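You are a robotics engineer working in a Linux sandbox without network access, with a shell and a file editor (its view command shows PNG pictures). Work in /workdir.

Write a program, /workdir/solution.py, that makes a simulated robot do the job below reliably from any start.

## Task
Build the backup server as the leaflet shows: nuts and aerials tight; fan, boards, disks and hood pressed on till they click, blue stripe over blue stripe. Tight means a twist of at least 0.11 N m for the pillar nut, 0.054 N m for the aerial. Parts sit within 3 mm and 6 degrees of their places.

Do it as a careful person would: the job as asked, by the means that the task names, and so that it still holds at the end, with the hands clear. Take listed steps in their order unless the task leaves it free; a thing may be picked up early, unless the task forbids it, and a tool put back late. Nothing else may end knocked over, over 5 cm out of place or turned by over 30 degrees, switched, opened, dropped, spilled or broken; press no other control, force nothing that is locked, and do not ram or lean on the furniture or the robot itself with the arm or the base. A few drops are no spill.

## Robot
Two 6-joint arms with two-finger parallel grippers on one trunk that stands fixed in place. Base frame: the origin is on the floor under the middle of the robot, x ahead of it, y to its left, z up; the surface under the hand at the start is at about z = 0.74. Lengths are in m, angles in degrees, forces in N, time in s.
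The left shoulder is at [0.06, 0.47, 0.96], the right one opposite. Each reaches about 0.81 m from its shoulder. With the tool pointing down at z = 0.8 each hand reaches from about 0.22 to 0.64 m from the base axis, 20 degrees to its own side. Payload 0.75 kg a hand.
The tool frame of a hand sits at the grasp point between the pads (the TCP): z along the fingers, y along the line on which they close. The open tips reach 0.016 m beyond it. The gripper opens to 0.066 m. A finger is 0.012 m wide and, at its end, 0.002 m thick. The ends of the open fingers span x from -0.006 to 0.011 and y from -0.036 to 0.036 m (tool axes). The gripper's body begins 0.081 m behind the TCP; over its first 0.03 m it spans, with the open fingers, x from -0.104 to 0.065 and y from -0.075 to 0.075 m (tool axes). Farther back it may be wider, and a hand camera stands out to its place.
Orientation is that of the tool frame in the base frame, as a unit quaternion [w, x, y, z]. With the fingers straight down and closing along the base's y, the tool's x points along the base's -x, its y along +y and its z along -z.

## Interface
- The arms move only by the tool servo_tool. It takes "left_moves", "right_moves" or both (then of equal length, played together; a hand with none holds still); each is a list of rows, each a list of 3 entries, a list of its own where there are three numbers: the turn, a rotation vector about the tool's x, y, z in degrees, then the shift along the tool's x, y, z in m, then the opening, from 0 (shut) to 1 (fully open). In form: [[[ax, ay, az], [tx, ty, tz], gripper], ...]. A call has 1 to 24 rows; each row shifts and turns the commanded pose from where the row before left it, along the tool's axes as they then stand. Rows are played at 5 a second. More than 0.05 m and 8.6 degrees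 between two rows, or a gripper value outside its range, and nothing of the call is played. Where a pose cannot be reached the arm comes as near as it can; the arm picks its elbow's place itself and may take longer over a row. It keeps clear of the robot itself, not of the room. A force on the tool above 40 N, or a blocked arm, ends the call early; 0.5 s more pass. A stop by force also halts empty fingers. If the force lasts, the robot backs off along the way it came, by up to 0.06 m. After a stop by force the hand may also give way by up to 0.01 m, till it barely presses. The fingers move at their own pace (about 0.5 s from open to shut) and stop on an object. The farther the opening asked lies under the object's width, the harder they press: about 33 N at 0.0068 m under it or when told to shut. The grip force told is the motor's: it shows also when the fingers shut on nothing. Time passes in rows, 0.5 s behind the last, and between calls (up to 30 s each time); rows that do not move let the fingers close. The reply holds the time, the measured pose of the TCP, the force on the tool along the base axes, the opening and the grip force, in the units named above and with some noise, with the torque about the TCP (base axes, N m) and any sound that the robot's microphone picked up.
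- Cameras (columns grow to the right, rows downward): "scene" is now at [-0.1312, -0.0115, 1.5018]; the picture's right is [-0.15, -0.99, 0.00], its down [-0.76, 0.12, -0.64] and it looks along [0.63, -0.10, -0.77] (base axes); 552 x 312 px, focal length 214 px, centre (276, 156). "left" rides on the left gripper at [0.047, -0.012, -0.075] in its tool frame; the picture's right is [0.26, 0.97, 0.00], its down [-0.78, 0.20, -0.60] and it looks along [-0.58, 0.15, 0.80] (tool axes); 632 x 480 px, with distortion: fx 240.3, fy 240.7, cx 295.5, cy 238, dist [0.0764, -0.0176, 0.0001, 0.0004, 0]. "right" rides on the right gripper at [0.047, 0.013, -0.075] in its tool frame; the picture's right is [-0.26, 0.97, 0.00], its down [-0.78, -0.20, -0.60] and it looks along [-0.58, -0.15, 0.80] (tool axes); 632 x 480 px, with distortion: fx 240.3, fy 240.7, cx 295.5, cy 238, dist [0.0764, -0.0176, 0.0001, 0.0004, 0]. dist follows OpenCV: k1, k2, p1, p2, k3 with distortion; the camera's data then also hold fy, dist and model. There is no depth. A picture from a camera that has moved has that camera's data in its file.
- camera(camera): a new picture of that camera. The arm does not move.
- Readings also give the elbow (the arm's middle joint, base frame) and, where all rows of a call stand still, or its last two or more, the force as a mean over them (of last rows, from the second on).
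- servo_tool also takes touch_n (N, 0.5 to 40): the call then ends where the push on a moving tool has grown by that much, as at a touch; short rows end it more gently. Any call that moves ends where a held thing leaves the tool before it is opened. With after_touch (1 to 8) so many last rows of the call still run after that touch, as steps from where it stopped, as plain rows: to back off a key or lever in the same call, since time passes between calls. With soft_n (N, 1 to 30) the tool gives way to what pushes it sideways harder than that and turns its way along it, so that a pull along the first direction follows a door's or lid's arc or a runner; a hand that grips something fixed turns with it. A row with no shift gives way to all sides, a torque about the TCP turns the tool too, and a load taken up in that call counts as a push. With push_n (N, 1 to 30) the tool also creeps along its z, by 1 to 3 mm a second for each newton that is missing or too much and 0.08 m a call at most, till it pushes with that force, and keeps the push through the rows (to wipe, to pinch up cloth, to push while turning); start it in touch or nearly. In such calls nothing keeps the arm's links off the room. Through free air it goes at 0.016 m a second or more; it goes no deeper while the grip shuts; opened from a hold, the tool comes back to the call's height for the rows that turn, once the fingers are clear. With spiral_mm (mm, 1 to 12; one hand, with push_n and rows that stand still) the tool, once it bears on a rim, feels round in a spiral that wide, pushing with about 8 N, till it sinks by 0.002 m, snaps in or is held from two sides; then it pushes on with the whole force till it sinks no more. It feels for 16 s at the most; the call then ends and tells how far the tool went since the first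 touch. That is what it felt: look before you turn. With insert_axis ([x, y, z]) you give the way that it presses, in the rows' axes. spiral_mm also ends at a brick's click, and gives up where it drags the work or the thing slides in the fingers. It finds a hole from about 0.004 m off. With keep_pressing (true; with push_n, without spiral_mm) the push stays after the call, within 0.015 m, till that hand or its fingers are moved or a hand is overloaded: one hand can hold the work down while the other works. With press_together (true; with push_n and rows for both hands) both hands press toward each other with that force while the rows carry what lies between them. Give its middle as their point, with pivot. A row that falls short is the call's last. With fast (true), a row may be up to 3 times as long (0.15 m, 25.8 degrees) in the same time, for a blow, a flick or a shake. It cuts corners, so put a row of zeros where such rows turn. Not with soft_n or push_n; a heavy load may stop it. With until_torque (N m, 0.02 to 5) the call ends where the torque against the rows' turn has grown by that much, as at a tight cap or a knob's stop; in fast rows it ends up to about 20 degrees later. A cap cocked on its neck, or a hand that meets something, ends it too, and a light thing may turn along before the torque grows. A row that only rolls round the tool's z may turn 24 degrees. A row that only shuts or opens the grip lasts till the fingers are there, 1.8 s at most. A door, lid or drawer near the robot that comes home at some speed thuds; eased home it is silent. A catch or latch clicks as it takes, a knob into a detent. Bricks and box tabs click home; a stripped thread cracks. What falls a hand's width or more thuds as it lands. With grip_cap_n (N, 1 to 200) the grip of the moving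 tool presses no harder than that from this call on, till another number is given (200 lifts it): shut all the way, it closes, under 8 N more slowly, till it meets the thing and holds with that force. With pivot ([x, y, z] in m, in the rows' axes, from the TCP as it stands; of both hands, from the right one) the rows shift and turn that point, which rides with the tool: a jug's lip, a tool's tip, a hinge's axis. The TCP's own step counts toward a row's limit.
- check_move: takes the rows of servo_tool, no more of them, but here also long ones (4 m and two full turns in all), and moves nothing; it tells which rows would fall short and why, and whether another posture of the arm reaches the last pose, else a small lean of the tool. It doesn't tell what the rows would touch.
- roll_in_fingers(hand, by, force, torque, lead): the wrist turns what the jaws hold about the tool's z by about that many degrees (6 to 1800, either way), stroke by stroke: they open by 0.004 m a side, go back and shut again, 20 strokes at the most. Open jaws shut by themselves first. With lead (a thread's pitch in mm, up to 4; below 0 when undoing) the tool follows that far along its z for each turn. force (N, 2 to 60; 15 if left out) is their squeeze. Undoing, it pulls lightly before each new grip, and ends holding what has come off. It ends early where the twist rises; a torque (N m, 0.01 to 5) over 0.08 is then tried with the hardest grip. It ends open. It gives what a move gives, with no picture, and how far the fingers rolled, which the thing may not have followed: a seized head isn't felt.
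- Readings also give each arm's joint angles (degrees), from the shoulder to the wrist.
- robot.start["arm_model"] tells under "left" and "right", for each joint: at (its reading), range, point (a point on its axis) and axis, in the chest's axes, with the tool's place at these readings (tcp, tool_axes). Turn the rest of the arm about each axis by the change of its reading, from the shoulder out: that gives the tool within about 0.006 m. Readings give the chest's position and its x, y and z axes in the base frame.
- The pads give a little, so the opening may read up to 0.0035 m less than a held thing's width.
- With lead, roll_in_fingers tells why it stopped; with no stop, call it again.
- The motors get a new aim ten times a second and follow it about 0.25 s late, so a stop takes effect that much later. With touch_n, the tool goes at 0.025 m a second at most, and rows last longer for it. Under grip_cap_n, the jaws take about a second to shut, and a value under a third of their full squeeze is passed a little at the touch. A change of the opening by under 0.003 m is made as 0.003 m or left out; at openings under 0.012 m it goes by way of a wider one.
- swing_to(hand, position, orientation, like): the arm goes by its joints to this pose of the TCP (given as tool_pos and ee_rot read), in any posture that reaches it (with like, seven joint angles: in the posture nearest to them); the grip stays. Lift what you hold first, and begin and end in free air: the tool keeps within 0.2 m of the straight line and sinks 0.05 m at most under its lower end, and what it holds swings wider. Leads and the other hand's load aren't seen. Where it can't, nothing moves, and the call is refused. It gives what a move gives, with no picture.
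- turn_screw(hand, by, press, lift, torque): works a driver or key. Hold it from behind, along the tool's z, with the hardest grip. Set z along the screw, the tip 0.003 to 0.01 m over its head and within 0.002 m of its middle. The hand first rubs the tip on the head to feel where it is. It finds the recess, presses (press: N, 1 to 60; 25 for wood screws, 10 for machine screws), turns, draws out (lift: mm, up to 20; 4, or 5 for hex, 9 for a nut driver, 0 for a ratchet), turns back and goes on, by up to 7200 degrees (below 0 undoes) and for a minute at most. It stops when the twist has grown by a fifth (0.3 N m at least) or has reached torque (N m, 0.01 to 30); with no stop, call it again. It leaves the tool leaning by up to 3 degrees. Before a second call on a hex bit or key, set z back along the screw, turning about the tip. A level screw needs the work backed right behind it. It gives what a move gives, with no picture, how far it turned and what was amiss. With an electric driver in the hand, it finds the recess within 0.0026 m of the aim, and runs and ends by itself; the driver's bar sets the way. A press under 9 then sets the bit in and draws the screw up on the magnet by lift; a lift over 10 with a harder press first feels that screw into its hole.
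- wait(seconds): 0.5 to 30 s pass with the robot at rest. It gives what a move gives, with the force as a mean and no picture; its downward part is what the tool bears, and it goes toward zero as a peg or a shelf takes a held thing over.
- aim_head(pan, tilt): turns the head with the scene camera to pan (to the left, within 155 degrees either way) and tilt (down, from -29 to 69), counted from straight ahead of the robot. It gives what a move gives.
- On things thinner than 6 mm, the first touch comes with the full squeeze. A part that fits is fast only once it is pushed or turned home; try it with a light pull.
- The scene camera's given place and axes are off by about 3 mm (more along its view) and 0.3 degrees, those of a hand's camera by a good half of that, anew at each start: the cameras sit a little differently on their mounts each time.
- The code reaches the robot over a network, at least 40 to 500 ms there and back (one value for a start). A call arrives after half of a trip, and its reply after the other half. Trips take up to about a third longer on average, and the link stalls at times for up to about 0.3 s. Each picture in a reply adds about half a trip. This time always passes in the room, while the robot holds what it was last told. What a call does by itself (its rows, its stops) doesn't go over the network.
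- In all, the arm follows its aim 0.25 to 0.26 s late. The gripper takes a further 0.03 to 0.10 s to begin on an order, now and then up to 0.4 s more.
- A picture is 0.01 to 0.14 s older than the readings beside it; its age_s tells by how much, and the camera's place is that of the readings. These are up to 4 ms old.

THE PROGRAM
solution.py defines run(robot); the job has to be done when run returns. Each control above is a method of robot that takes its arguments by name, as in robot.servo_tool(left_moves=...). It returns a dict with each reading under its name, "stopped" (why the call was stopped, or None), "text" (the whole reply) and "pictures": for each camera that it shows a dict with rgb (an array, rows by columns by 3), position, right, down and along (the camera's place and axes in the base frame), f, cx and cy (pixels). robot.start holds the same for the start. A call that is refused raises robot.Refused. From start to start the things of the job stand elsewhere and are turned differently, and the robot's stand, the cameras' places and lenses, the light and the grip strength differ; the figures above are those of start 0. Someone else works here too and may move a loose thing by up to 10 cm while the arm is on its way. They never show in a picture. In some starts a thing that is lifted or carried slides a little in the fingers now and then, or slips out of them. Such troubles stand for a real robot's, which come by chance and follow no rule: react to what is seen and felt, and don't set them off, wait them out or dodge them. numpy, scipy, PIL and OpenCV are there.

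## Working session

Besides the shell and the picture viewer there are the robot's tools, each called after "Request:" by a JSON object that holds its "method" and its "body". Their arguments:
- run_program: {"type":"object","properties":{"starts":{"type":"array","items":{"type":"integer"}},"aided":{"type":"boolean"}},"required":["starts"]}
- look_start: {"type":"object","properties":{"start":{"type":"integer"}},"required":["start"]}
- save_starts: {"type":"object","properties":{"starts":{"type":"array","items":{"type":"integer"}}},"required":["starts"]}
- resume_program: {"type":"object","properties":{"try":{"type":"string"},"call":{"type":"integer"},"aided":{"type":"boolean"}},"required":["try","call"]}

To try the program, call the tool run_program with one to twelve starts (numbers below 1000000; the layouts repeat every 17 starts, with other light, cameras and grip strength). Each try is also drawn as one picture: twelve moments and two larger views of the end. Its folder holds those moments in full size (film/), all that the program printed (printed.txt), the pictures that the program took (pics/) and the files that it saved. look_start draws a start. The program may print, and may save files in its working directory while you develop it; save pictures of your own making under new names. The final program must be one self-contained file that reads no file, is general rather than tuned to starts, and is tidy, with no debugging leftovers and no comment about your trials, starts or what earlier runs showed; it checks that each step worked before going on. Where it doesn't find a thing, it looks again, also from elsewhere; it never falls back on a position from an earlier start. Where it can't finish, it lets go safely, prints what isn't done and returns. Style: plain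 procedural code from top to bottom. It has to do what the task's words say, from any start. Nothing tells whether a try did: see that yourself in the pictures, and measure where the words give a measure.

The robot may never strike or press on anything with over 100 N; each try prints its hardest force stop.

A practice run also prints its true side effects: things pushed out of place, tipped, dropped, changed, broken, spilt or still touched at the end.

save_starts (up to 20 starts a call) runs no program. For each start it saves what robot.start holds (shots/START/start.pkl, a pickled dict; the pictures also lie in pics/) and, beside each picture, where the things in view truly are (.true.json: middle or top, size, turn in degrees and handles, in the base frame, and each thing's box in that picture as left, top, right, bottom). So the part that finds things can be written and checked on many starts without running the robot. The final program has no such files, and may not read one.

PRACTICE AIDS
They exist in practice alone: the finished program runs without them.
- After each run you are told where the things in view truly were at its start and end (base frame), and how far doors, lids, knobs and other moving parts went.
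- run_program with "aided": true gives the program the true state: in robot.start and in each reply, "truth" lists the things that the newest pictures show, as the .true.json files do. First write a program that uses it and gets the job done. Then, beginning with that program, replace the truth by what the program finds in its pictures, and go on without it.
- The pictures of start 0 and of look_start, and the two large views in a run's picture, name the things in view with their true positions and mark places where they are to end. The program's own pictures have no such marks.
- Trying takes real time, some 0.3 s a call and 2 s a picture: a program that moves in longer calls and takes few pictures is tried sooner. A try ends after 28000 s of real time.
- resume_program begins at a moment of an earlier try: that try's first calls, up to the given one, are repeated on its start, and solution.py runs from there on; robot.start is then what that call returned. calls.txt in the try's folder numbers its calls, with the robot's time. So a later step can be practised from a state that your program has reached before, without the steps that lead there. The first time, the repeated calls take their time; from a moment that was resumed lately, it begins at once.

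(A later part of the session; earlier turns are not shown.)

```bash
cd /workdir && ls -la . src exp && wc -l src/*.py && cat build.py && cat src/10_geometry.py src/15_kinematics.py src/20_shapes.py src/25_parts.py
```

```text
.:
total 284
drwxr-xr-x  9 agent agent   4096 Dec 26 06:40 .
drwxr-xr-x 22 root  root    4096 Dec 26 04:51 ..
-rw-r--r--  1 agent agent   1182 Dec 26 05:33 an1.py
-rw-r--r--  1 agent agent   1555 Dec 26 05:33 an2.py
-rw-r--r--  1 agent agent   4035 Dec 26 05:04 ba0.py
-rw-r--r--  1 agent agent   3736 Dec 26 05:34 base_explore.py
-rw-r--r--  1 agent agent    246 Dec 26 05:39 build.py
-rw-r--r--  1 agent agent    387 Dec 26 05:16 c_case.py
-rw-r--r--  1 agent agent   1033 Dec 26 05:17 c_case2.py
-rw-r--r--  1 agent agent    923 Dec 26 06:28 c_models.py
-rw-r--r--  1 agent agent   3396 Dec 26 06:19 c_parts.py
-rw-r--r--  1 agent agent   2020 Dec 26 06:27 c_pts.py
-rw-r--r--  1 agent agent   2097 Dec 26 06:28 c_pts2.py
-rw-r--r--  1 agent agent   3791 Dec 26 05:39 calib.py
-rw-r--r--  1 agent agent 105620 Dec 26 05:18 casefits.pkl
-rw-r--r--  1 agent agent    969 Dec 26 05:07 dev.py
drwxr-xr-x  2 agent agent   4096 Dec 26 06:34 exp
-rw-r--r--  1 agent agent   1905 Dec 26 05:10 fing0.py
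-rw-r--r--  1 agent agent   3713 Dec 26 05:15 fing1.py
-rw-r--r--  1 agent agent   1024 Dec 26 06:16 fitsag.py
-rw-r--r--  1 agent agent    137 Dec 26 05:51 full.py
-rw-r--r--  1 agent agent   2074 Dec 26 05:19 kerr.py
-rw-r--r--  1 agent agent   1071 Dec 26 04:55 kin.py
-rw-r--r--  1 agent agent   1343 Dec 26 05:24 lay.py
-rw-r--r--  1 agent agent   1596 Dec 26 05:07 models_p.py
-rw-r--r--  1 agent agent    942 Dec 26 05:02 mont.py
drwxr-xr-x  2 agent agent   4096 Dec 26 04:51 pics
-rw-r--r--  1 agent agent   1324 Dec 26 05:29 plot.py
drwxr-xr-x 37 agent agent   4096 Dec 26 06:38 runs
drwxr-xr-x 39 agent agent   4096 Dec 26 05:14 shots
-rw-r--r--  1 agent agent  40850 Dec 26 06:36 solution.py
drwxr-xr-x  2 agent agent   4096 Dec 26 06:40 src
drwxr-xr-x  3 agent agent   4096 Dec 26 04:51 start0
-rw-r--r--  1 agent agent    929 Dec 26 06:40 sv.py
-rw-r--r--  1 agent agent   1089 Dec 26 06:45 t_search.py
-rw-r--r--  1 agent agent    528 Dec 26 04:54 truth_tab.py
drwxr-xr-x  2 agent agent   4096 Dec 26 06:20 v

exp:
total 28
drwxr-xr-x 2 agent agent 4096 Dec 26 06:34 .
drwxr-xr-x 9 agent agent 4096 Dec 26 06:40 ..
-rw-r--r-- 1 agent agent 1608 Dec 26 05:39 t_ctl.py
-rw-r--r-- 1 agent agent  929 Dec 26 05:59 t_ctl2.py
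-rw-r--r-- 1 agent agent 1058 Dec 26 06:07 t_ctl3.py
-rw-r--r-- 1 agent agent  723 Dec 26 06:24 t_drag.py
-rw-r--r-- 1 agent agent 1130 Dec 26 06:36 t_survey.py

src:
total 80
drwxr-xr-x 2 agent agent  4096 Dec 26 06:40 .
drwxr-xr-x 9 agent agent  4096 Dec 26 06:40 ..
-rw-r--r-- 1 agent agent  1788 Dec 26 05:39 10_geometry.py
-rw-r--r-- 1 agent agent  2367 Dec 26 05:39 15_kinematics.py
-rw-r--r-- 1 agent agent  5664 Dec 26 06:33 20_shapes.py
-rw-r--r-- 1 agent agent  4706 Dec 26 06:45 25_parts.py
-rw-r--r-- 1 agent agent 12368 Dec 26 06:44 30_vision.py
-rw-r--r-- 1 agent agent  4897 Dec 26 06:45 35_world.py
-rw-r--r-- 1 agent agent  5322 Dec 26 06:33 40_arms.py
-rw-r--r-- 1 agent agent  2990 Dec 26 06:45 45_looking.py
-rw-r--r-- 1 agent agent 10564 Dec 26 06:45 47_search.py
   76 src/10_geometry.py
   49 src/15_kinematics.py
  119 src/20_shapes.py
  114 src/25_parts.py
  230 src/30_vision.py
  132 src/35_world.py
  115 src/40_arms.py
   59 src/45_looking.py
  202 src/47_search.py
 1096 total
import sys,glob
parts=[open(f).read() for f in sorted(glob.glob('/workdir/src/*.py'))]
for f in sys.argv[1:]: parts.append('\n\n'+open(f).read())
open('/workdir/solution.py','w').write(''.join(parts))
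compile(''.join(parts),'solution.py','exec')
import numpy as np
import cv2
from scipy.spatial import ConvexHull
from scipy.spatial.transform import Rotation

MM = 0.001
DEG = np.pi / 180
TABLE_Z = 0.74
HANDS = ("left", "right")
X, Y, Z = np.eye(3)


# ---------------------------------------------------------------- frames

def turn(axis, angle):
    """The rotation about a unit axis; an array of angles gives an array of rotations."""
    cross = np.array([[0, -axis[2], axis[1]], [axis[2], 0, -axis[0]], [-axis[1], axis[0], 0]])
    angle = np.asarray(angle)[..., None, None]
    return np.eye(3) + np.sin(angle) * cross + (1 - np.cos(angle)) * (cross @ cross)


def frame(R=np.eye(3), p=(0, 0, 0)):
    T = np.tile(np.eye(4), np.broadcast_shapes(np.shape(R)[:-2], np.shape(p)[:-1]) + (1, 1))
    T[..., :3, :3] = R
    T[..., :3, 3] = p
    return T


def shift(x=0.0, y=0.0, z=0.0):
    return frame(p=(x, y, z))


def spin(axis, angle):
    return frame(turn(axis, angle))


def flat(x, y, yaw, z=TABLE_Z):
    return frame(turn(Z, yaw), (x, y, z))


def inverse(T):
    return frame(T[:3, :3].T, -T[:3, :3].T @ T[:3, 3])


def apply(T, points):
    return np.asarray(points) @ T[:3, :3].T + T[:3, 3]


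def from_twist(v):
    return frame(Rotation.from_rotvec(v[..., 3:]).as_matrix(), v[..., :3])


def to_twist(T):
    return np.r_[T[:3, 3], Rotation.from_matrix(T[:3, :3]).as_rotvec()]


def adjoint(T):
    """Takes a twist in the frame T to the same twist in T's parent frame."""
    R = T[:3, :3]
    return np.block([[R, np.cross(T[:3, 3], R.T).T], [np.zeros((3, 3)), R]])


def heading(T):
    return np.arctan2(T[1, 0], T[0, 0])


def wrap(angle):
    return (angle + np.pi) % (2 * np.pi) - np.pi


def norm(v):
    return np.linalg.norm(v, axis=-1)


def unit(v):
    return v / np.maximum(norm(v), 1e-12)[..., None]


# ---------------------------------------------------------------- the arm's build

SHOULDERS = {"left": np.array([0.06, 0.47, 0.96]), "right": np.array([0.06, -0.47, 0.96])}
JOINT_SIGNS = {"left": np.array([-1, 1, 1, -1, 1, -1]), "right": np.ones(6)}
JOINT_AXES = (Z, Y, Y, Z, Y, Z)
LINKS = ((0, 0, 0), (0, 0, 0), (0.0595, 0, 0.3), (0, 0, 0.3), (0, 0, 0), (0, 0, 0))
UPPER_ARM, ELBOW_OFFSET, FOREARM, HAND_LENGTH = np.hypot(0.0595, 0.3), np.arctan2(0.0595, 0.3), 0.3, 0.1998
JOINT_LOW = np.array([-150, -70, 36, -100, 12, -166]) * DEG
JOINT_HIGH = np.array([150, 66, 160, 100, 120, 166]) * DEG
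STIFFNESS = np.array([43, 265, 227, 10, 45, 10.4])
DOWN = np.diag([-1.0, 1, -1])


def joint_frames(hand, joints):
    frames = [frame(p=SHOULDERS[hand])]
    for axis, link, angle in zip(JOINT_AXES, LINKS, joints):
        frames.append(frames[-1] @ frame(turn(axis, angle), link))
    return frames[1:]


def tool_pose(hand, joints):
    return joint_frames(hand, joints)[-1] @ shift(z=HAND_LENGTH)


def jacobian(hand, joints):
    """Shift and turn of the TCP (base axes) for a turn of each joint."""
    frames = joint_frames(hand, joints)
    tcp = apply(frames[-1], HAND_LENGTH * Z)
    axes = np.array([T[:3, :3] @ axis for T, axis in zip(frames, JOINT_AXES)])
    return np.r_[np.cross(axes, tcp - [T[:3, 3] for T in frames]).T, axes.T]


def joints_for(hand, pose):
    """Joint angles for one pose of the tool or for an array of poses."""
    wrist = pose[..., :3, 3] - HAND_LENGTH * pose[..., :3, 2] - SHOULDERS[hand]
    bend = np.arccos(np.clip((norm(wrist) ** 2 - UPPER_ARM ** 2 - FOREARM ** 2) / (2 * UPPER_ARM * FOREARM), -1, 1))
    upper = (np.arctan2(norm(wrist[..., :2]), wrist[..., 2])
             - np.arctan2(FOREARM * np.sin(bend), UPPER_ARM + FOREARM * np.cos(bend)))
    waist = np.arctan2(wrist[..., 1], wrist[..., 0])
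    rest = np.swapaxes(turn(Z, waist) @ turn(Y, upper + bend), -1, -2) @ pose[..., :3, :3]
    return np.stack([waist, upper - ELBOW_OFFSET, bend + ELBOW_OFFSET, np.arctan2(rest[..., 1, 2], rest[..., 0, 2]),
                     np.arccos(np.clip(rest[..., 2, 2], -1, 1)), np.arctan2(rest[..., 2, 1], -rest[..., 2, 0])], -1)


def joint_room(joints):
    """How far the joint nearest to a limit is from it; below zero, the posture is out of reach."""
    return np.minimum(joints - JOINT_LOW, JOINT_HIGH - joints).min(-1)


# ---------------------------------------------------------------- solids

# Colour of a face that looks up, colour of one that looks sideways, and how far its brightness may stray.
LOOKS = {
    "table": ((175, 177, 170), (175, 177, 170), 25),
    "black": ((52, 52, 52), (20, 20, 20), 8),
    "board": ((38, 92, 58), (25, 70, 38), 8),
    "dark": ((22, 22, 22), (15, 15, 15), 5),
    "gold": ((195, 160, 70), (195, 160, 70), 10),
    "white": ((195, 193, 175), (75, 78, 62), 10),
    "blue": ((45, 72, 125), (18, 38, 68), 5),
    "red": ((150, 42, 42), (105, 25, 25), 10),
    "wood": ((180, 142, 98), (110, 80, 48), 10),
    "hood": ((122, 130, 143), (58, 58, 60), 10),
    "grey": ((78, 78, 78), (26, 26, 26), 8),
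    "brass": ((165, 130, 35), (135, 105, 20), 30),
    "steel": ((190, 190, 190), (115, 115, 112), 60),
    "label": ((135, 130, 118), (135, 130, 118), 20),
    "fins": ((60, 60, 60), (105, 105, 102), 50),
    "chip": ((45, 42, 40), (45, 38, 30), 10),
    "green": ((50, 125, 70), (35, 75, 35), 12),
    "finger": ((22, 22, 22), (22, 22, 22), 10),
}


def block(x, y, half_x, half_y, z0, z1, look, seen=1.0):
    """A box, in mm. `seen` is the share of its edges to look for; with 0 it only hides what lies behind it."""
    return [dict(middle=np.array([x, y, (z0 + z1) / 2]) * MM, half=np.array([half_x, half_y, (z1 - z0) / 2]) * MM,
                 look=look, seen=seen, taper=None)]


def rod(x, y, radius, z0, z1, look, seen=1.0, taper=1.0):
    return [dict(block(x, y, radius, radius, z0, z1, look, seen)[0], taper=taper)]


def fence(x, y, half_x, half_y, wall, z0, z1, look):
    """Four walls round a rectangle with these outer measures."""
    return [solid for s in (-1, 1) for solid in
            block(x + s * (half_x - wall / 2), y, wall / 2, half_y, z0, z1, look)
            + block(x, y + s * (half_y - wall / 2), half_x - wall, wall / 2, z0, z1, look)]


def circle(count):
    angles = np.arange(count) * 2 * np.pi / count
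    return np.c_[np.cos(angles), np.sin(angles), np.zeros(count)]


def solid_corners(solid):
    if "corners" in solid:
        return solid["corners"]
    if solid["taper"] is None:
        corners = np.array([[x, y, z] for x in (-1, 1) for y in (-1, 1) for z in (-1, 1)])
    else:
        corners = np.r_[circle(14) - Z, circle(14) * solid["taper"] + Z]
    return solid["middle"] + corners * solid["half"]


def solid_edges(solid):
    """Points along the edges of a solid, and the step from each to the next."""
    if not solid["seen"]:
        return np.zeros((0, 3)), np.zeros((0, 3))
    half, points, steps = solid["half"], [], []
    if solid["taper"] is None:
        for a, b, c in ((0, 1, 2), (1, 2, 0), (2, 0, 1)):
            count = int(2 * half[a] / (1.5 * MM))
            along = np.outer((np.arange(count) + 0.5) * 2 / max(count, 1) - 1, np.eye(3)[a])
            for side in (np.eye(3)[b] * i + np.eye(3)[c] * j for i in (-1, 1) for j in (-1, 1)):
                points.append(along + side)
                steps.append(np.tile(np.eye(3)[a] * 2 / max(count, 1), (count, 1)))
    else:
        ring = circle(max(12, int(2 * np.pi * half[0] / (1.5 * MM))))
        for size, end in ((1.0, -Z), (solid["taper"], Z)):
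            points.append(ring * size + end)
            steps.append(np.cross(Z, ring) * size * 2 * np.pi / len(ring))
    return solid["middle"] + np.vstack(points) * half, np.vstack(steps) * half


def rod_outline(solid, eye):
    """Points along the two outlines of a rod, as seen from `eye`."""
    middle, half = solid["middle"], solid["half"]
    count = int(2 * half[2] / (1.5 * MM))
    apart = (eye - middle) / half
    slope, mean = (solid["taper"] - 1) / 2, (solid["taper"] + 1) / 2
    cosine = (mean + slope * apart[2]) / max(norm(apart[:2]), 1e-9)
    if count == 0 or abs(cosine) > 0.9:
        return np.zeros((0, 3)), np.zeros((0, 3))
    height = np.tile((np.arange(count) + 0.5) * 2 / count - 1, 2)[:, None]
    angle = np.arctan2(apart[1], apart[0]) + np.repeat([-1, 1], count) * np.arccos(cosine)
    out = np.c_[np.cos(angle), np.sin(angle), np.zeros(2 * count)]
    return middle + (out * (mean + slope * height) + Z * height) * half, (out * slope + Z) * half * 2 / count


def make_shape(solids):
    planes = [np.unique(ConvexHull(solid_corners(s)).equations.round(7), axis=0) for s in solids]
    edges = [solid_edges(s) for s in solids]
    corners = np.vstack([solid_corners(s) for s in solids])
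    return dict(solids=solids, planes=np.vstack(planes), first=np.cumsum([0] + [len(p) for p in planes])[:-1],
                points=np.vstack([e[0] for e in edges]), steps=np.vstack([e[1] for e in edges]),
                owner=np.concatenate([np.full(len(e[0]), i) for i, e in enumerate(edges)]),
                looks=np.array([np.hstack(LOOKS[s["look"]]) for s in solids], float),
                seen=np.array([s["seen"] for s in solids], float), low=corners.min(0), high=corners.max(0))


def hull(corners, look):
    """A convex solid round these corners (mm) that only hides things."""
    return [dict(corners=np.array(corners, float) * MM, look=look, seen=0, taper=None)]


def finger_shape(side):
    """A finger in the tool's axes, with its pad in the plane y = 0."""
    wedge = [(9, -0.3, 17.3), (-2.4, -0.3, 17.3), (9, 1.5, 17.3), (25.5, 1, -42), (21, 30, -45),
             (-24, 5, -45), (-22, 30, -45), (-15, -0.3, -56)]
    base = [(x, y, z) for y in (3.5, 26) for x, z in ((23, -40.5), (28.5, -45), (29.5, -51), (23, -72), (-25, -72), (-25, -45))]
    return make_shape([s for part in (wedge, base) for s in hull(np.array(part) * (1, side, 1), "finger")])


FINGERS = {side: finger_shape(side) for side in (-1, 1)}


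# ---------------------------------------------------------------- the parts, in mm, from the middle of their underside

SIDES = (-1, 1)


def case_solids():
    solids = block(0, 0, 98.5, 73.5, 0, 7.3, "black") + fence(0, 0, 94.65, 69.65, 2.05, 7.3, 19, "black")
    solids += block(0, 0, 92.6, 67.6, 6, 9.8, "board", 0) + block(0, -73.5, 30, 0.2, 2.9, 7.3, "blue")
    solids += block(-33, 0, 22.3, 22.3, 9.8, 14.3, "black") + block(-33, 0, 15.2, 15.2, 14.2, 14.4, "gold")
    for i in SIDES:
        for j in SIDES:
            solids += block(-33 + i * 20.8, j * 16.3, 1.5, 6, 14.4, 17.3, "black", 0)
            solids += block(-33 + i * 16.3, j * 20.8, 6, 1.5, 14.4, 17.3, "black", 0)
        solids += rod(-33, i * 44, 4.3, 9.8, 20, "brass", 0) + rod(-33, i * 44, 2, 20, 32, "steel")
    solids += fence(-68.05, -55.1, 17.8, 4.75, 2.45, 9.8, 17, "blue")
    for memory, disk in ((-79.1, 45.1), (13.1, 77.1)):
        solids += fence(memory, 0, 4.78, 37.75, 2.45, 9.8, 17, "white") + fence(disk, 0, 7.9, 53.2, 2.65, 9.8, 27, "black")
    return solids


def hood_solids():
    solids = block(0, 0, 98.5, 73.5, 0, 86, "hood") + block(0, 0, 39.4, 7, 86, 103.7, "grey")
    for i in SIDES:
        solids += rod(i * 75.2, 52, 5.3, 86, 87, "brass") + rod(i * 75.2, 52, 2.85, 87, 94.3, "brass")
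    for x in np.linspace(-81.6, -16.55, 16):
        solids += block(x, -38.45, 1.1, 20.75, 86, 86.05, "grey", 0.25)
    return solids


def sink_solids():
    solids = block(0, 0, 23.1, 23.6, 0, 22, "fins")
    for x in np.linspace(-22.3, 22.3, 13):
        solids += block(x, 0, 0.8, 23.6, 22, 22.3, "steel", 0.15)
    for j in SIDES:
        solids += block(0, j * 24.6, 23, 0.75, 22.3, 25.9, "steel") + block(0, j * 37.6, 7.65, 14, 3.6, 3.9, "steel")
        solids += rod(0, j * 44, 3, 3.9, 3.95, "grey")
    return solids


def card_holder_solids():
    solids = block(0, 0, 45, 132.5, 0, 14, "wood") + fence(0, -112.8, 20, 6.6, 3.7, 14, 21, "wood")
    for i in SIDES:
        solids += fence(i * 22.1, -49.6, 6.65, 39.9, 3.7, 14, 21, "wood") + fence(i * 22.1, 68, 9.55, 55.2, 3.7, 14, 28, "wood")
    return solids


def peg_holder_solids():
    return (block(0, 0, 115, 25, 0, 14, "wood") + block(-87, 0, 12, 12, 14, 22, "wood", 0)
            + [s for x in (-39.5, 5.5, 50.5, 95.5) for s in rod(x, 0, 1.7, 14, 22, "wood", 0)])


def memory_solids():
    return block(0, 0, 0.75, 35, 0, 30, "green") + [s for y in (-25.6, -8.55, 8.55, 25.6)
                                                    for s in block(0, y, 2, 6.35, 9, 27.4, "chip")]


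SHAPES = {kind: make_shape(solids) for kind, solids in {
    "case": case_solids(),
    "hood": hood_solids(),
    "heat sink": sink_solids(),
    "card holder": card_holder_solids(),
    "peg holder": peg_holder_solids(),
    "memory": memory_solids(),
    "processor": block(0, 0, 19, 19, 0, 1.6, "board") + block(0, 0, 16, 16, 1.6, 5, "steel"),
    "fan": block(0, 0, 23, 23, 0, 12, "grey") + rod(0, 0, 20.9, 12, 12.05, "red", 0.5),
    "nut": rod(0, 0, 5, 0, 22, "brass") + rod(0, 0, 8, 22, 34, "brass"),
    "wireless card": block(0, 0, 15, 0.75, 0, 32, "blue") + block(0, 0, 11, 2, 9, 28, "label"),
    "disk": block(0, 0, 5, 50, 0, 70, "steel") + block(0, 0, 5.05, 40.3, 52.3, 64.1, "red", 0.5),
    "aerial": rod(0, 0, 7, 0, 21, "black") + rod(0, 0, 6, 21, 85, "black", taper=0.72),
}.items()}


def at(x, y, z):
    return shift(x * MM, y * MM, z * MM)


# Where the holders keep their parts, and where the leaflet puts each part: (on what, where).
STORES = {
    "processor": ("peg holder", at(-87, 0, 22)),
    "aerial 1": ("peg holder", at(50.5, 0, 14)),
    "aerial 2": ("peg holder", at(95.5, 0, 14)),
    "wireless card": ("card holder", at(0, -112.8, 14)),
    "memory 1": ("card holder", at(-22.1, -49.6, 14)),
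    "memory 2": ("card holder", at(22.1, -49.6, 14)),
    "disk 1": ("card holder", at(-22.1, 68, 14)),
    "disk 2": ("card holder", at(22.1, 68, 14)),
}
SEATS = {
    "processor": ("case", at(-33, 0, 14.4)),
    "heat sink": ("case", at(-33, 0, 19.4)),
    "nut 1": ("case", at(-33, -44, 23.3)),
    "nut 2": ("case", at(-33, 44, 23.3)),
    "fan": ("heat sink", at(0, 0, 22.3)),
    "wireless card": ("case", at(-68.05, -55.1, 9.8)),
    "memory 1": ("case", at(-79.1, 0, 9.8)),
    "memory 2": ("case", at(13.1, 0, 9.8)),
    "disk 1": ("case", at(45.1, 0, 9.8)),
    "disk 2": ("case", at(77.1, 0, 9.8)),
    "hood": ("case", at(0, 0, 7.3)),
    "aerial 1": ("hood", at(-75.2, 52, 87)),
    "aerial 2": ("hood", at(75.2, 52, 87)),
}
HOLDERS = ("card holder", "peg holder")
THINGS = ("case",) + HOLDERS + tuple(SEATS)


def kind_of(name):
    return name.rstrip(" 12")


def shape_of(name):
    return SHAPES[kind_of(name)]
```

```bash
cd /workdir && cat src/30_vision.py src/35_world.py
```

```text
# ---------------------------------------------------------------- pictures

# Shadows change brightness but not colour, so a change of colour counts for more.
COLOUR_FIRST = (1.8 * np.eye(3) - 1.1 / 3).astype(np.float32)


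def make_view(picture):
    image = cv2.GaussianBlur(picture["rgb"].astype(np.float32), (0, 0), 0.6)
    axes = Rotation.from_matrix(np.array([picture["right"], picture["down"], picture["along"]]).T).as_matrix()
    return dict(rgb=picture["rgb"], image=image, told=frame(axes, picture["position"]),
                focal=np.array([picture["f"], picture.get("fy", picture["f"])]),
                centre=np.array([picture["cx"], picture["cy"]]), dist=np.array(picture.get("dist", [0.0] * 5), float),
                gain=np.percentile(image[::4, ::4].reshape(-1, 3), 88, axis=0) / LOOKS["table"][0])


def project(view, points):
    """Pixels of points that are given in the camera's frame."""
    k1, k2, p1, p2, k3 = view["dist"]
    depth = np.maximum(points[..., 2], 1e-3)
    x, y = points[..., 0] / depth, points[..., 1] / depth
    r2 = np.minimum(x * x + y * y, 3.5)
    scale = 1 + r2 * (k1 + r2 * (k2 + r2 * k3))
    return np.stack([x * scale + 2 * p1 * x * y + p2 * (r2 + 2 * x * x),
                     y * scale + 2 * p2 * x * y + p1 * (r2 + 2 * y * y)], -1) * view["focal"] + view["centre"]


def in_picture(view, pixels, margin=3):
    rows, columns = view["image"].shape[:2]
    return ((pixels >= margin) & (pixels < np.array([columns, rows]) - 1 - margin)).all(-1)


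def sample(image, pixels):
    pixels = np.clip(pixels, -1e4, 1e4).astype(np.float32)
    return cv2.remap(image, pixels[..., 0], pixels[..., 1], cv2.INTER_LINEAR, borderMode=cv2.BORDER_REPLICATE)


def cast(rays, bodies, up):
    """What rays from the camera meet first: depth, colour and how far that may stray.

    bodies: (shape, pose in the camera's frame). up: the vertical in the camera's frame.
    """
    depth = np.full(len(rays), np.inf)
    colour = np.tile(np.array(LOOKS["table"][0], float), (len(rays), 1))
    stray = np.full(len(rays), float(LOOKS["table"][2]))
    for shape, pose in bodies:
        eye = inverse(pose)[:3, 3]
        ways = rays @ pose[:3, :3]
        ways[np.abs(ways) < 1e-9] = 1e-9
        a, b = (shape["low"] - eye) / ways, (shape["high"] - eye) / ways
        near = np.flatnonzero(np.maximum(np.minimum(a, b).max(1), 0) < np.maximum(a, b).min(1))
        if not len(near):
            continue
        normals = shape["planes"][:, :3].astype(np.float32)
        facing = ways[near].astype(np.float32) @ normals.T
        facing[np.abs(facing) < 1e-9] = 1e-9
        reach = -(normals @ eye + shape["planes"][:, 3]).astype(np.float32) / facing
        entries = np.where(facing < 0, reach, -np.inf)
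        enter = np.maximum.reduceat(entries, shape["first"], axis=1)
        leave = np.minimum.reduceat(np.where(facing > 0, reach, np.inf), shape["first"], axis=1)
        enter[(enter > leave) | (enter < 0)] = np.inf
        solid, hit = enter.argmin(1), enter.min(1)
        first = hit < depth[near]
        face = (entries[first] == hit[first, None]).argmax(1)
        level = np.clip(normals[face] @ (up @ pose[:3, :3]), 0, 1)[:, None]
        looks = shape["looks"][solid[first]]
        depth[near[first]] = hit[first]
        colour[near[first]] = looks[:, :3] * level + looks[:, 3:6] * (1 - level)
        stray[near[first]] = looks[:, 6]
    return depth, colour, stray


def visible_edges(view, shape, pose, bodies, up, spacing=4.0, most=500):
    """Edge points of a shape that the picture should show, with the change of colour across each."""
    points, steps, owner = [shape["points"]], [shape["steps"]], [shape["owner"]]
    for i, solid in enumerate(shape["solids"]):
        if solid["seen"] and solid["taper"] is not None:
            outline = rod_outline(solid, inverse(pose)[:3, 3])
            points, steps, owner = points + [outline[0]], steps + [outline[1]], owner + [np.full(len(outline[0]), i)]
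    points, steps, owner = np.vstack(points), np.vstack(steps), np.concatenate(owner)
    seen = apply(pose, points)
    pixels = project(view, seen)
    length = norm(project(view, apply(pose, points + steps)) - pixels)
    length *= in_picture(view, pixels) & (seen[:, 2] > 0.015)
    density = shape["seen"][owner]
    share = np.minimum(length / max(spacing, length @ density / (5 * most)), 1) * density
    keep = np.flatnonzero(np.diff(np.floor(np.cumsum(share)), prepend=0) > 0)
    rays = seen[keep] / seen[keep, 2:]
    clear = cast(rays, bodies, up)[0] > seen[keep, 2] - 0.4 * MM
    keep, rays = keep[clear], rays[clear]
    way = steps[keep] @ pose[:3, :3].T
    way = unit(way - rays * way[:, 2:])
    aside = np.c_[-way[:, 1], way[:, 0], np.zeros(len(way))] / view["focal"][0]
    depth, colour, stray = (v.reshape(4, len(keep), *v.shape[1:]) for v in
                            cast(np.vstack([rays + aside * d for d in (-0.6, 0.6, -2, 2)]), bodies, up))
    sharp, wide, stray = colour[1] - colour[0], colour[3] - colour[2], np.hypot(stray[0], stray[1])
    change = (sharp + wide) / 2
    good = (norm(sharp) > 22) & (norm(change) > 22) & ((sharp * wide).sum(1) > 0.3 * norm(sharp) ** 2)
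    good &= depth[:2].min(0) > seen[keep, 2] * 0.96
    good &= depth[2:].min(0) > seen[keep, 2] * 0.85
    keep = keep[good]
    return dict(points=points[keep], steps=steps[keep], owner=owner[keep], change=change[good] * view["gain"],
                signed=norm(change[good]) > 1.9 * stray[good])


def edge_pixels(view, edges, pose):
    pixels = project(view, apply(pose, edges["points"]))
    way = unit(project(view, apply(pose, edges["points"] + 0.2 * edges["steps"])) - pixels)
    return pixels, np.c_[-way[:, 1], way[:, 0]]


def edge_answer(edges, slope):
    """How well colour slopes (edge, trial, rgb) agree with the change expected at each edge; 1 is in full."""
    change, slope = edges["change"] @ COLOUR_FIRST, slope @ COLOUR_FIRST
    size = norm(change)[:, None]
    along = np.einsum("etc,ec->et", slope, change) / size
    along = np.where(edges["signed"][:, None], along, np.abs(along))
    return np.maximum(along, 0) ** 2 / (norm(slope) + 1e-6) / (0.075 * size + 4)


def find_edges(view, edges, pose, reach):
    """Adds to `edges` the best few places across each at which the picture shows such a change."""
    pixels, normals = edge_pixels(view, edges, pose)
    offsets = np.arange(-reach - 1, reach + 1.01, 0.5)
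    line = pixels[:, None] + offsets[:, None] * normals[:, None]
    way = np.c_[normals[:, 1], -normals[:, 0]][:, None]
    profile = sum(sample(view["image"], line + way * d) for d in (-1.0, 0.0, 1.0)) / 3
    answer = edge_answer(edges, profile[:, 2:] - profile[:, :-2])
    left, middle, right = answer[:, :-2], answer[:, 1:-1], answer[:, 2:]
    peaks = np.where((middle > left) & (middle >= right) & (middle > 0.25), middle, 0)
    places = offsets[2:-2] + 0.25 * (left - right) / np.minimum(left + right - 2 * middle, -1e-6)
    best = np.argsort(-peaks, axis=1)[:, :4]
    strength = np.take_along_axis(peaks, best, 1)
    edges.update(pixels=pixels, normals=normals, places=np.take_along_axis(places, best, 1),
                 strength=np.tanh(strength) * np.sqrt(strength / (strength[:, :1] + 1e-9)))


def edge_misfit(view, edges, pose, width):
    """Each edge's distance to its likeliest match, its weight, and how a twist of the shape changes that distance."""
    seen = apply(pose, edges["points"])
    pixels = project(view, seen)
    gaps = edges["places"] - ((pixels - edges["pixels"]) * edges["normals"]).sum(1)[:, None]
    weights = edges["strength"] / (1 + (gaps / width) ** 2) ** 2
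    best = weights.argmax(1)[:, None]
    slope = np.stack([((project(view, seen + axis * 1e-5) - pixels) * edges["normals"]).sum(1) / 1e-5
                      for axis in pose[:3, :3].T], 1)
    return (np.take_along_axis(gaps, best, 1)[:, 0], np.take_along_axis(weights, best, 1)[:, 0],
            np.c_[slope, np.cross(edges["points"], slope)])


def slopes(view):
    """Colour slopes along the columns and the rows, smoothed for a coarse search."""
    if "slopes" not in view:
        smooth = cv2.GaussianBlur(view["image"], (0, 0), 0.9)
        view["slopes"] = [cv2.Sobel(smooth, cv2.CV_32F, dx, 1 - dx, scale=0.18) for dx in (1, 0)]
    return view["slopes"]


def score_poses(view, edges, poses, most=130):
    """For each pose of the shape, the share of its edges that the picture bears out."""
    edges = {key: value[::max(1, len(value) // most)] for key, value in edges.items()}
    scores = []
    for batch in np.array_split(np.asarray(poses, np.float32), len(poses) // 1500 + 1):
        seen = np.einsum("tij,ej->eti", batch[:, :3, :3], edges["points"], optimize=True) + batch[:, :3, 3]
        pixels = project(view, seen)
        way = np.einsum("tij,ej->eti", batch[:, :3, :3], edges["steps"], optimize=True)
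        way = unit(way[..., :2] - seen[..., :2] * way[..., 2:] / seen[..., 2:])
        across, down = (sample(slope, pixels) for slope in slopes(view))
        answer = edge_answer(edges, down * way[..., :1] - across * way[..., 1:])
        scores.append((np.tanh(answer) * in_picture(view, pixels)).mean(0))
    return np.concatenate(scores)


def moved_poses(pose, twists):
    steps = np.tile(np.eye(4), (len(twists), 1, 1))
    steps[:, :3, :3] = Rotation.from_rotvec(twists[:, 3:]).as_matrix()
    steps[:, :3, 3] = twists[:, :3]
    return pose @ steps


def likely_twists(view, edges, pose, doubt, count=4):
    """Tries a grid over the three ways in which the doubt moves the edges most, and gives the best few twists."""
    values, vectors = np.linalg.eigh(doubt)
    root = vectors * np.sqrt(np.maximum(values, 0))
    pixels, normals = edge_pixels(view, edges, pose)
    effect = np.stack([((project(view, apply(pose @ from_twist(way * 0.01), edges["points"])) - pixels) * normals).sum(1)
                       for way in root.T], 1) * 100
    sizes, ways = np.linalg.svd(effect / np.sqrt(len(effect)), full_matrices=False)[1:]
    pitch = max(1.3, (np.prod(np.maximum(6 * sizes[:3], 1.3)) / 9000) ** (1 / 3))
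    axes = [np.arange(-int(3 * size / pitch), int(3 * size / pitch) + 1) * pitch for size in sizes[:3]]
    grid = np.stack(np.meshgrid(*axes), -1).reshape(-1, 3)
    grid = grid[norm(grid / sizes[:3]) <= 3.01]
    twists = (grid / sizes[:3]) @ ways[:3] @ root.T
    scores = score_poses(view, edges, moved_poses(pose, twists)) - 0.004 * norm(grid / sizes[:3]) ** 2
    best = []
    while len(best) < count and scores.max() > (0.8 * top if best else -1):
        i = scores.argmax()
        top = top if best else scores[i]
        best.append(twists[i])
        scores[norm(grid - grid[i]) < 2.2 * pitch] = -1
    return best


def settle_twist(view, edges, pose, twist, trust, reach):
    """Pulls the shape's edges onto the picture's. Gives the twist, what the picture says about it, and the share found."""
    find_edges(view, edges, pose @ from_twist(twist), reach)
    worth = min(1.0, 150 / len(edges["points"])) / 0.7 ** 2
    for width in [w for w in (4, 3, 2, 1.5, 1.2, 1, 1) if w < reach]:
        gaps, weights, slope = edge_misfit(view, edges, pose @ from_twist(twist), width)
        told = slope.T @ (slope * weights[:, None]) * worth
        twist = twist + np.linalg.solve(told + trust, slope.T @ (weights * gaps) * worth - trust @ twist)
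    return twist, told, weights.mean()


def fit_shape(view, shape, pose, doubt, bodies, up):
    """Finds a shape near `pose` (camera frame), with `doubt` the covariance of the twist that takes it to the truth."""
    edges = visible_edges(view, shape, pose, bodies + [(shape, pose)], up, spacing=3.0)
    if len(edges["points"]) < 12:
        return None
    trust = np.linalg.inv(doubt)
    trials = [settle_twist(view, dict(edges), pose, twist, trust, 5) for twist in likely_twists(view, edges, pose, doubt)]
    twist = max(trials, key=lambda t: t[2] - 0.003 * t[0] @ trust @ t[0])[0]
    found = pose @ from_twist(twist)
    edges = visible_edges(view, shape, found, bodies + [(shape, found)], up, spacing=3.0)
    if len(edges["points"]) < 12:
        return None
    twist, told, share = settle_twist(view, edges, pose, twist, trust, 3)
    return dict(twist=twist, told=told, trust=trust, share=share, edges=edges, pose=pose @ from_twist(twist),
                surprise=np.sqrt(twist @ trust @ twist))


# ---------------------------------------------------------------- what is known of the room

# Hands, cameras and things hang in one tree of frames. One Kalman filter holds the doubt about all of them,
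# and about the offsets of the joints, by which a hand truly lies some degrees from where it is read.

MOUNTS = {"left": from_twist(np.array([0.04705, -0.01249, -0.07465, -0.54422, -0.41868, 1.26413])),
          "right": from_twist(np.array([0.04719, 0.01224, -0.07577, -0.44837, -0.58196, 1.75971]))}
STATES = [hand + part for hand in HANDS for part in ("", " joints", " camera")] + list(THINGS)
SLOT = {name: slice(6 * i, 6 * i + 6) for i, name in enumerate(STATES)}
DOUBT = np.zeros((6 * len(STATES), 6 * len(STATES)))
NODES = {}


def spread(shifts, turns):
    """The covariance of a twist, from its deviations in mm and degrees."""
    return np.diag(np.r_[np.ones(3) * shifts * MM, np.ones(3) * turns * DEG] ** 2)


def spread_about(centre, shifts, turns):
    """The same, where the deviations are given along and about the axes of the frame `centre`."""
    return adjoint(centre) @ spread(shifts, turns) @ adjoint(centre).T


WOBBLE = spread(0.45, 0.2)
MOUNT_DOUBT = spread((1.2, 1.2, 2.3), 0.22)
OFFSETS_DOUBT = np.diag((np.array([1.2, 0.5, 0.5, 2.5, 2.0, 2.5]) * DEG) ** 2)


def note(name, parent, pose, doubt):
    """Starts afresh with a thing that lies at `pose` in its parent's frame."""
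    NODES[name] = dict(parent=parent, pose=pose)
    DOUBT[SLOT[name]] = DOUBT[:, SLOT[name]] = 0
    loosen(name, doubt)


def loosen(name, doubt):
    DOUBT[SLOT[name], SLOT[name]] += doubt


def pose_of(name):
    if name is None:
        return np.eye(4)
    node = NODES[name]
    if name in HANDS:
        return tool_pose(name, node["joints"] + node["offsets"]) @ node["pose"]
    return pose_of(node["parent"]) @ node["pose"]


def between(base, name):
    return inverse(pose_of(base)) @ pose_of(name)


def sway(name):
    """How the filter's states move a frame, as a twist in that frame."""
    slope = np.zeros((6, len(DOUBT)))
    if name is None:
        return slope
    node = NODES[name]
    if name in HANDS:
        slope[:, SLOT[name + " joints"]] = np.kron(np.eye(2), pose_of(name)[:3, :3].T) @ jacobian(name, node["joints"] + node["offsets"])
    else:
        slope = adjoint(inverse(node["pose"])) @ sway(node["parent"])
    slope[:, SLOT[name]] += np.eye(6)
    return slope


def sway_between(base, name):
    return sway(name) - adjoint(between(name, base)) @ sway(base)


def doubt_between(base, name):
    slope = sway_between(base, name)
    return slope @ DOUBT @ slope.T


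def learn(base, name, told, pull):
    """Takes in a measure of one frame from another: its information matrix, and that times the twist measured."""
    slope = sway_between(base, name)
    gain = DOUBT @ slope.T @ np.linalg.inv(np.eye(6) + told @ slope @ DOUBT @ slope.T)
    change = gain @ pull
    DOUBT[:] -= gain @ told @ slope @ DOUBT
    DOUBT[:] = (DOUBT + DOUBT.T) / 2
    for key, node in NODES.items():
        node["pose"] = node["pose"] @ from_twist(change[SLOT[key]])
    for hand in HANDS:
        NODES[hand]["offsets"] += change[SLOT[hand + " joints"]]


def insist(base, name, pose, doubt):
    """Takes in that a thing lies at `pose` in the frame of `base`, give or take `doubt`."""
    told = np.linalg.inv(doubt)
    learn(base, name, told, told @ to_twist(between(name, base) @ pose))


def attach(name, parent):
    """From now on the thing moves with this parent."""
    change = np.eye(len(DOUBT))
    change[SLOT[name]] = sway_between(parent, name)
    DOUBT[:] = change @ DOUBT @ change.T
    NODES[name].update(pose=between(parent, name), parent=parent)


def rides_on(name, base):
    return name == base or (name in NODES and rides_on(NODES[name]["parent"], base))


def stand_at(hand, joints):
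    """Notes new joint readings. The farther the hand has gone, the less its small stray is still the same."""
    node = NODES[hand]
    gone = norm(to_twist(inverse(tool_pose(hand, node["joints"])) @ tool_pose(hand, joints)) * (1, 1, 1, 0.12, 0.12, 0.12))
    kept = np.exp(-(gone / 0.12) ** 1.5)
    DOUBT[SLOT[hand]] *= kept
    DOUBT[:, SLOT[hand]] *= kept
    loosen(hand, (1 - kept ** 2) * WOBBLE)
    node.update(joints=joints, pose=from_twist(kept * to_twist(node["pose"])))


def readings_for(hand, pose):
    """The joint readings at which the hand truly has this pose (or these poses)."""
    return joints_for(hand, pose @ inverse(NODES[hand]["pose"])) - NODES[hand]["offsets"]


def note_hands():
    NODES.clear()
    for hand in HANDS:
        note(hand, None, np.eye(4), WOBBLE)
        note(hand + " camera", hand, MOUNTS[hand], MOUNT_DOUBT)
        NODES[hand].update(joints=np.zeros(6), offsets=np.zeros(6))
        DOUBT[SLOT[hand + " joints"]] = DOUBT[:, SLOT[hand + " joints"]] = 0
        loosen(hand + " joints", OFFSETS_DOUBT)
```

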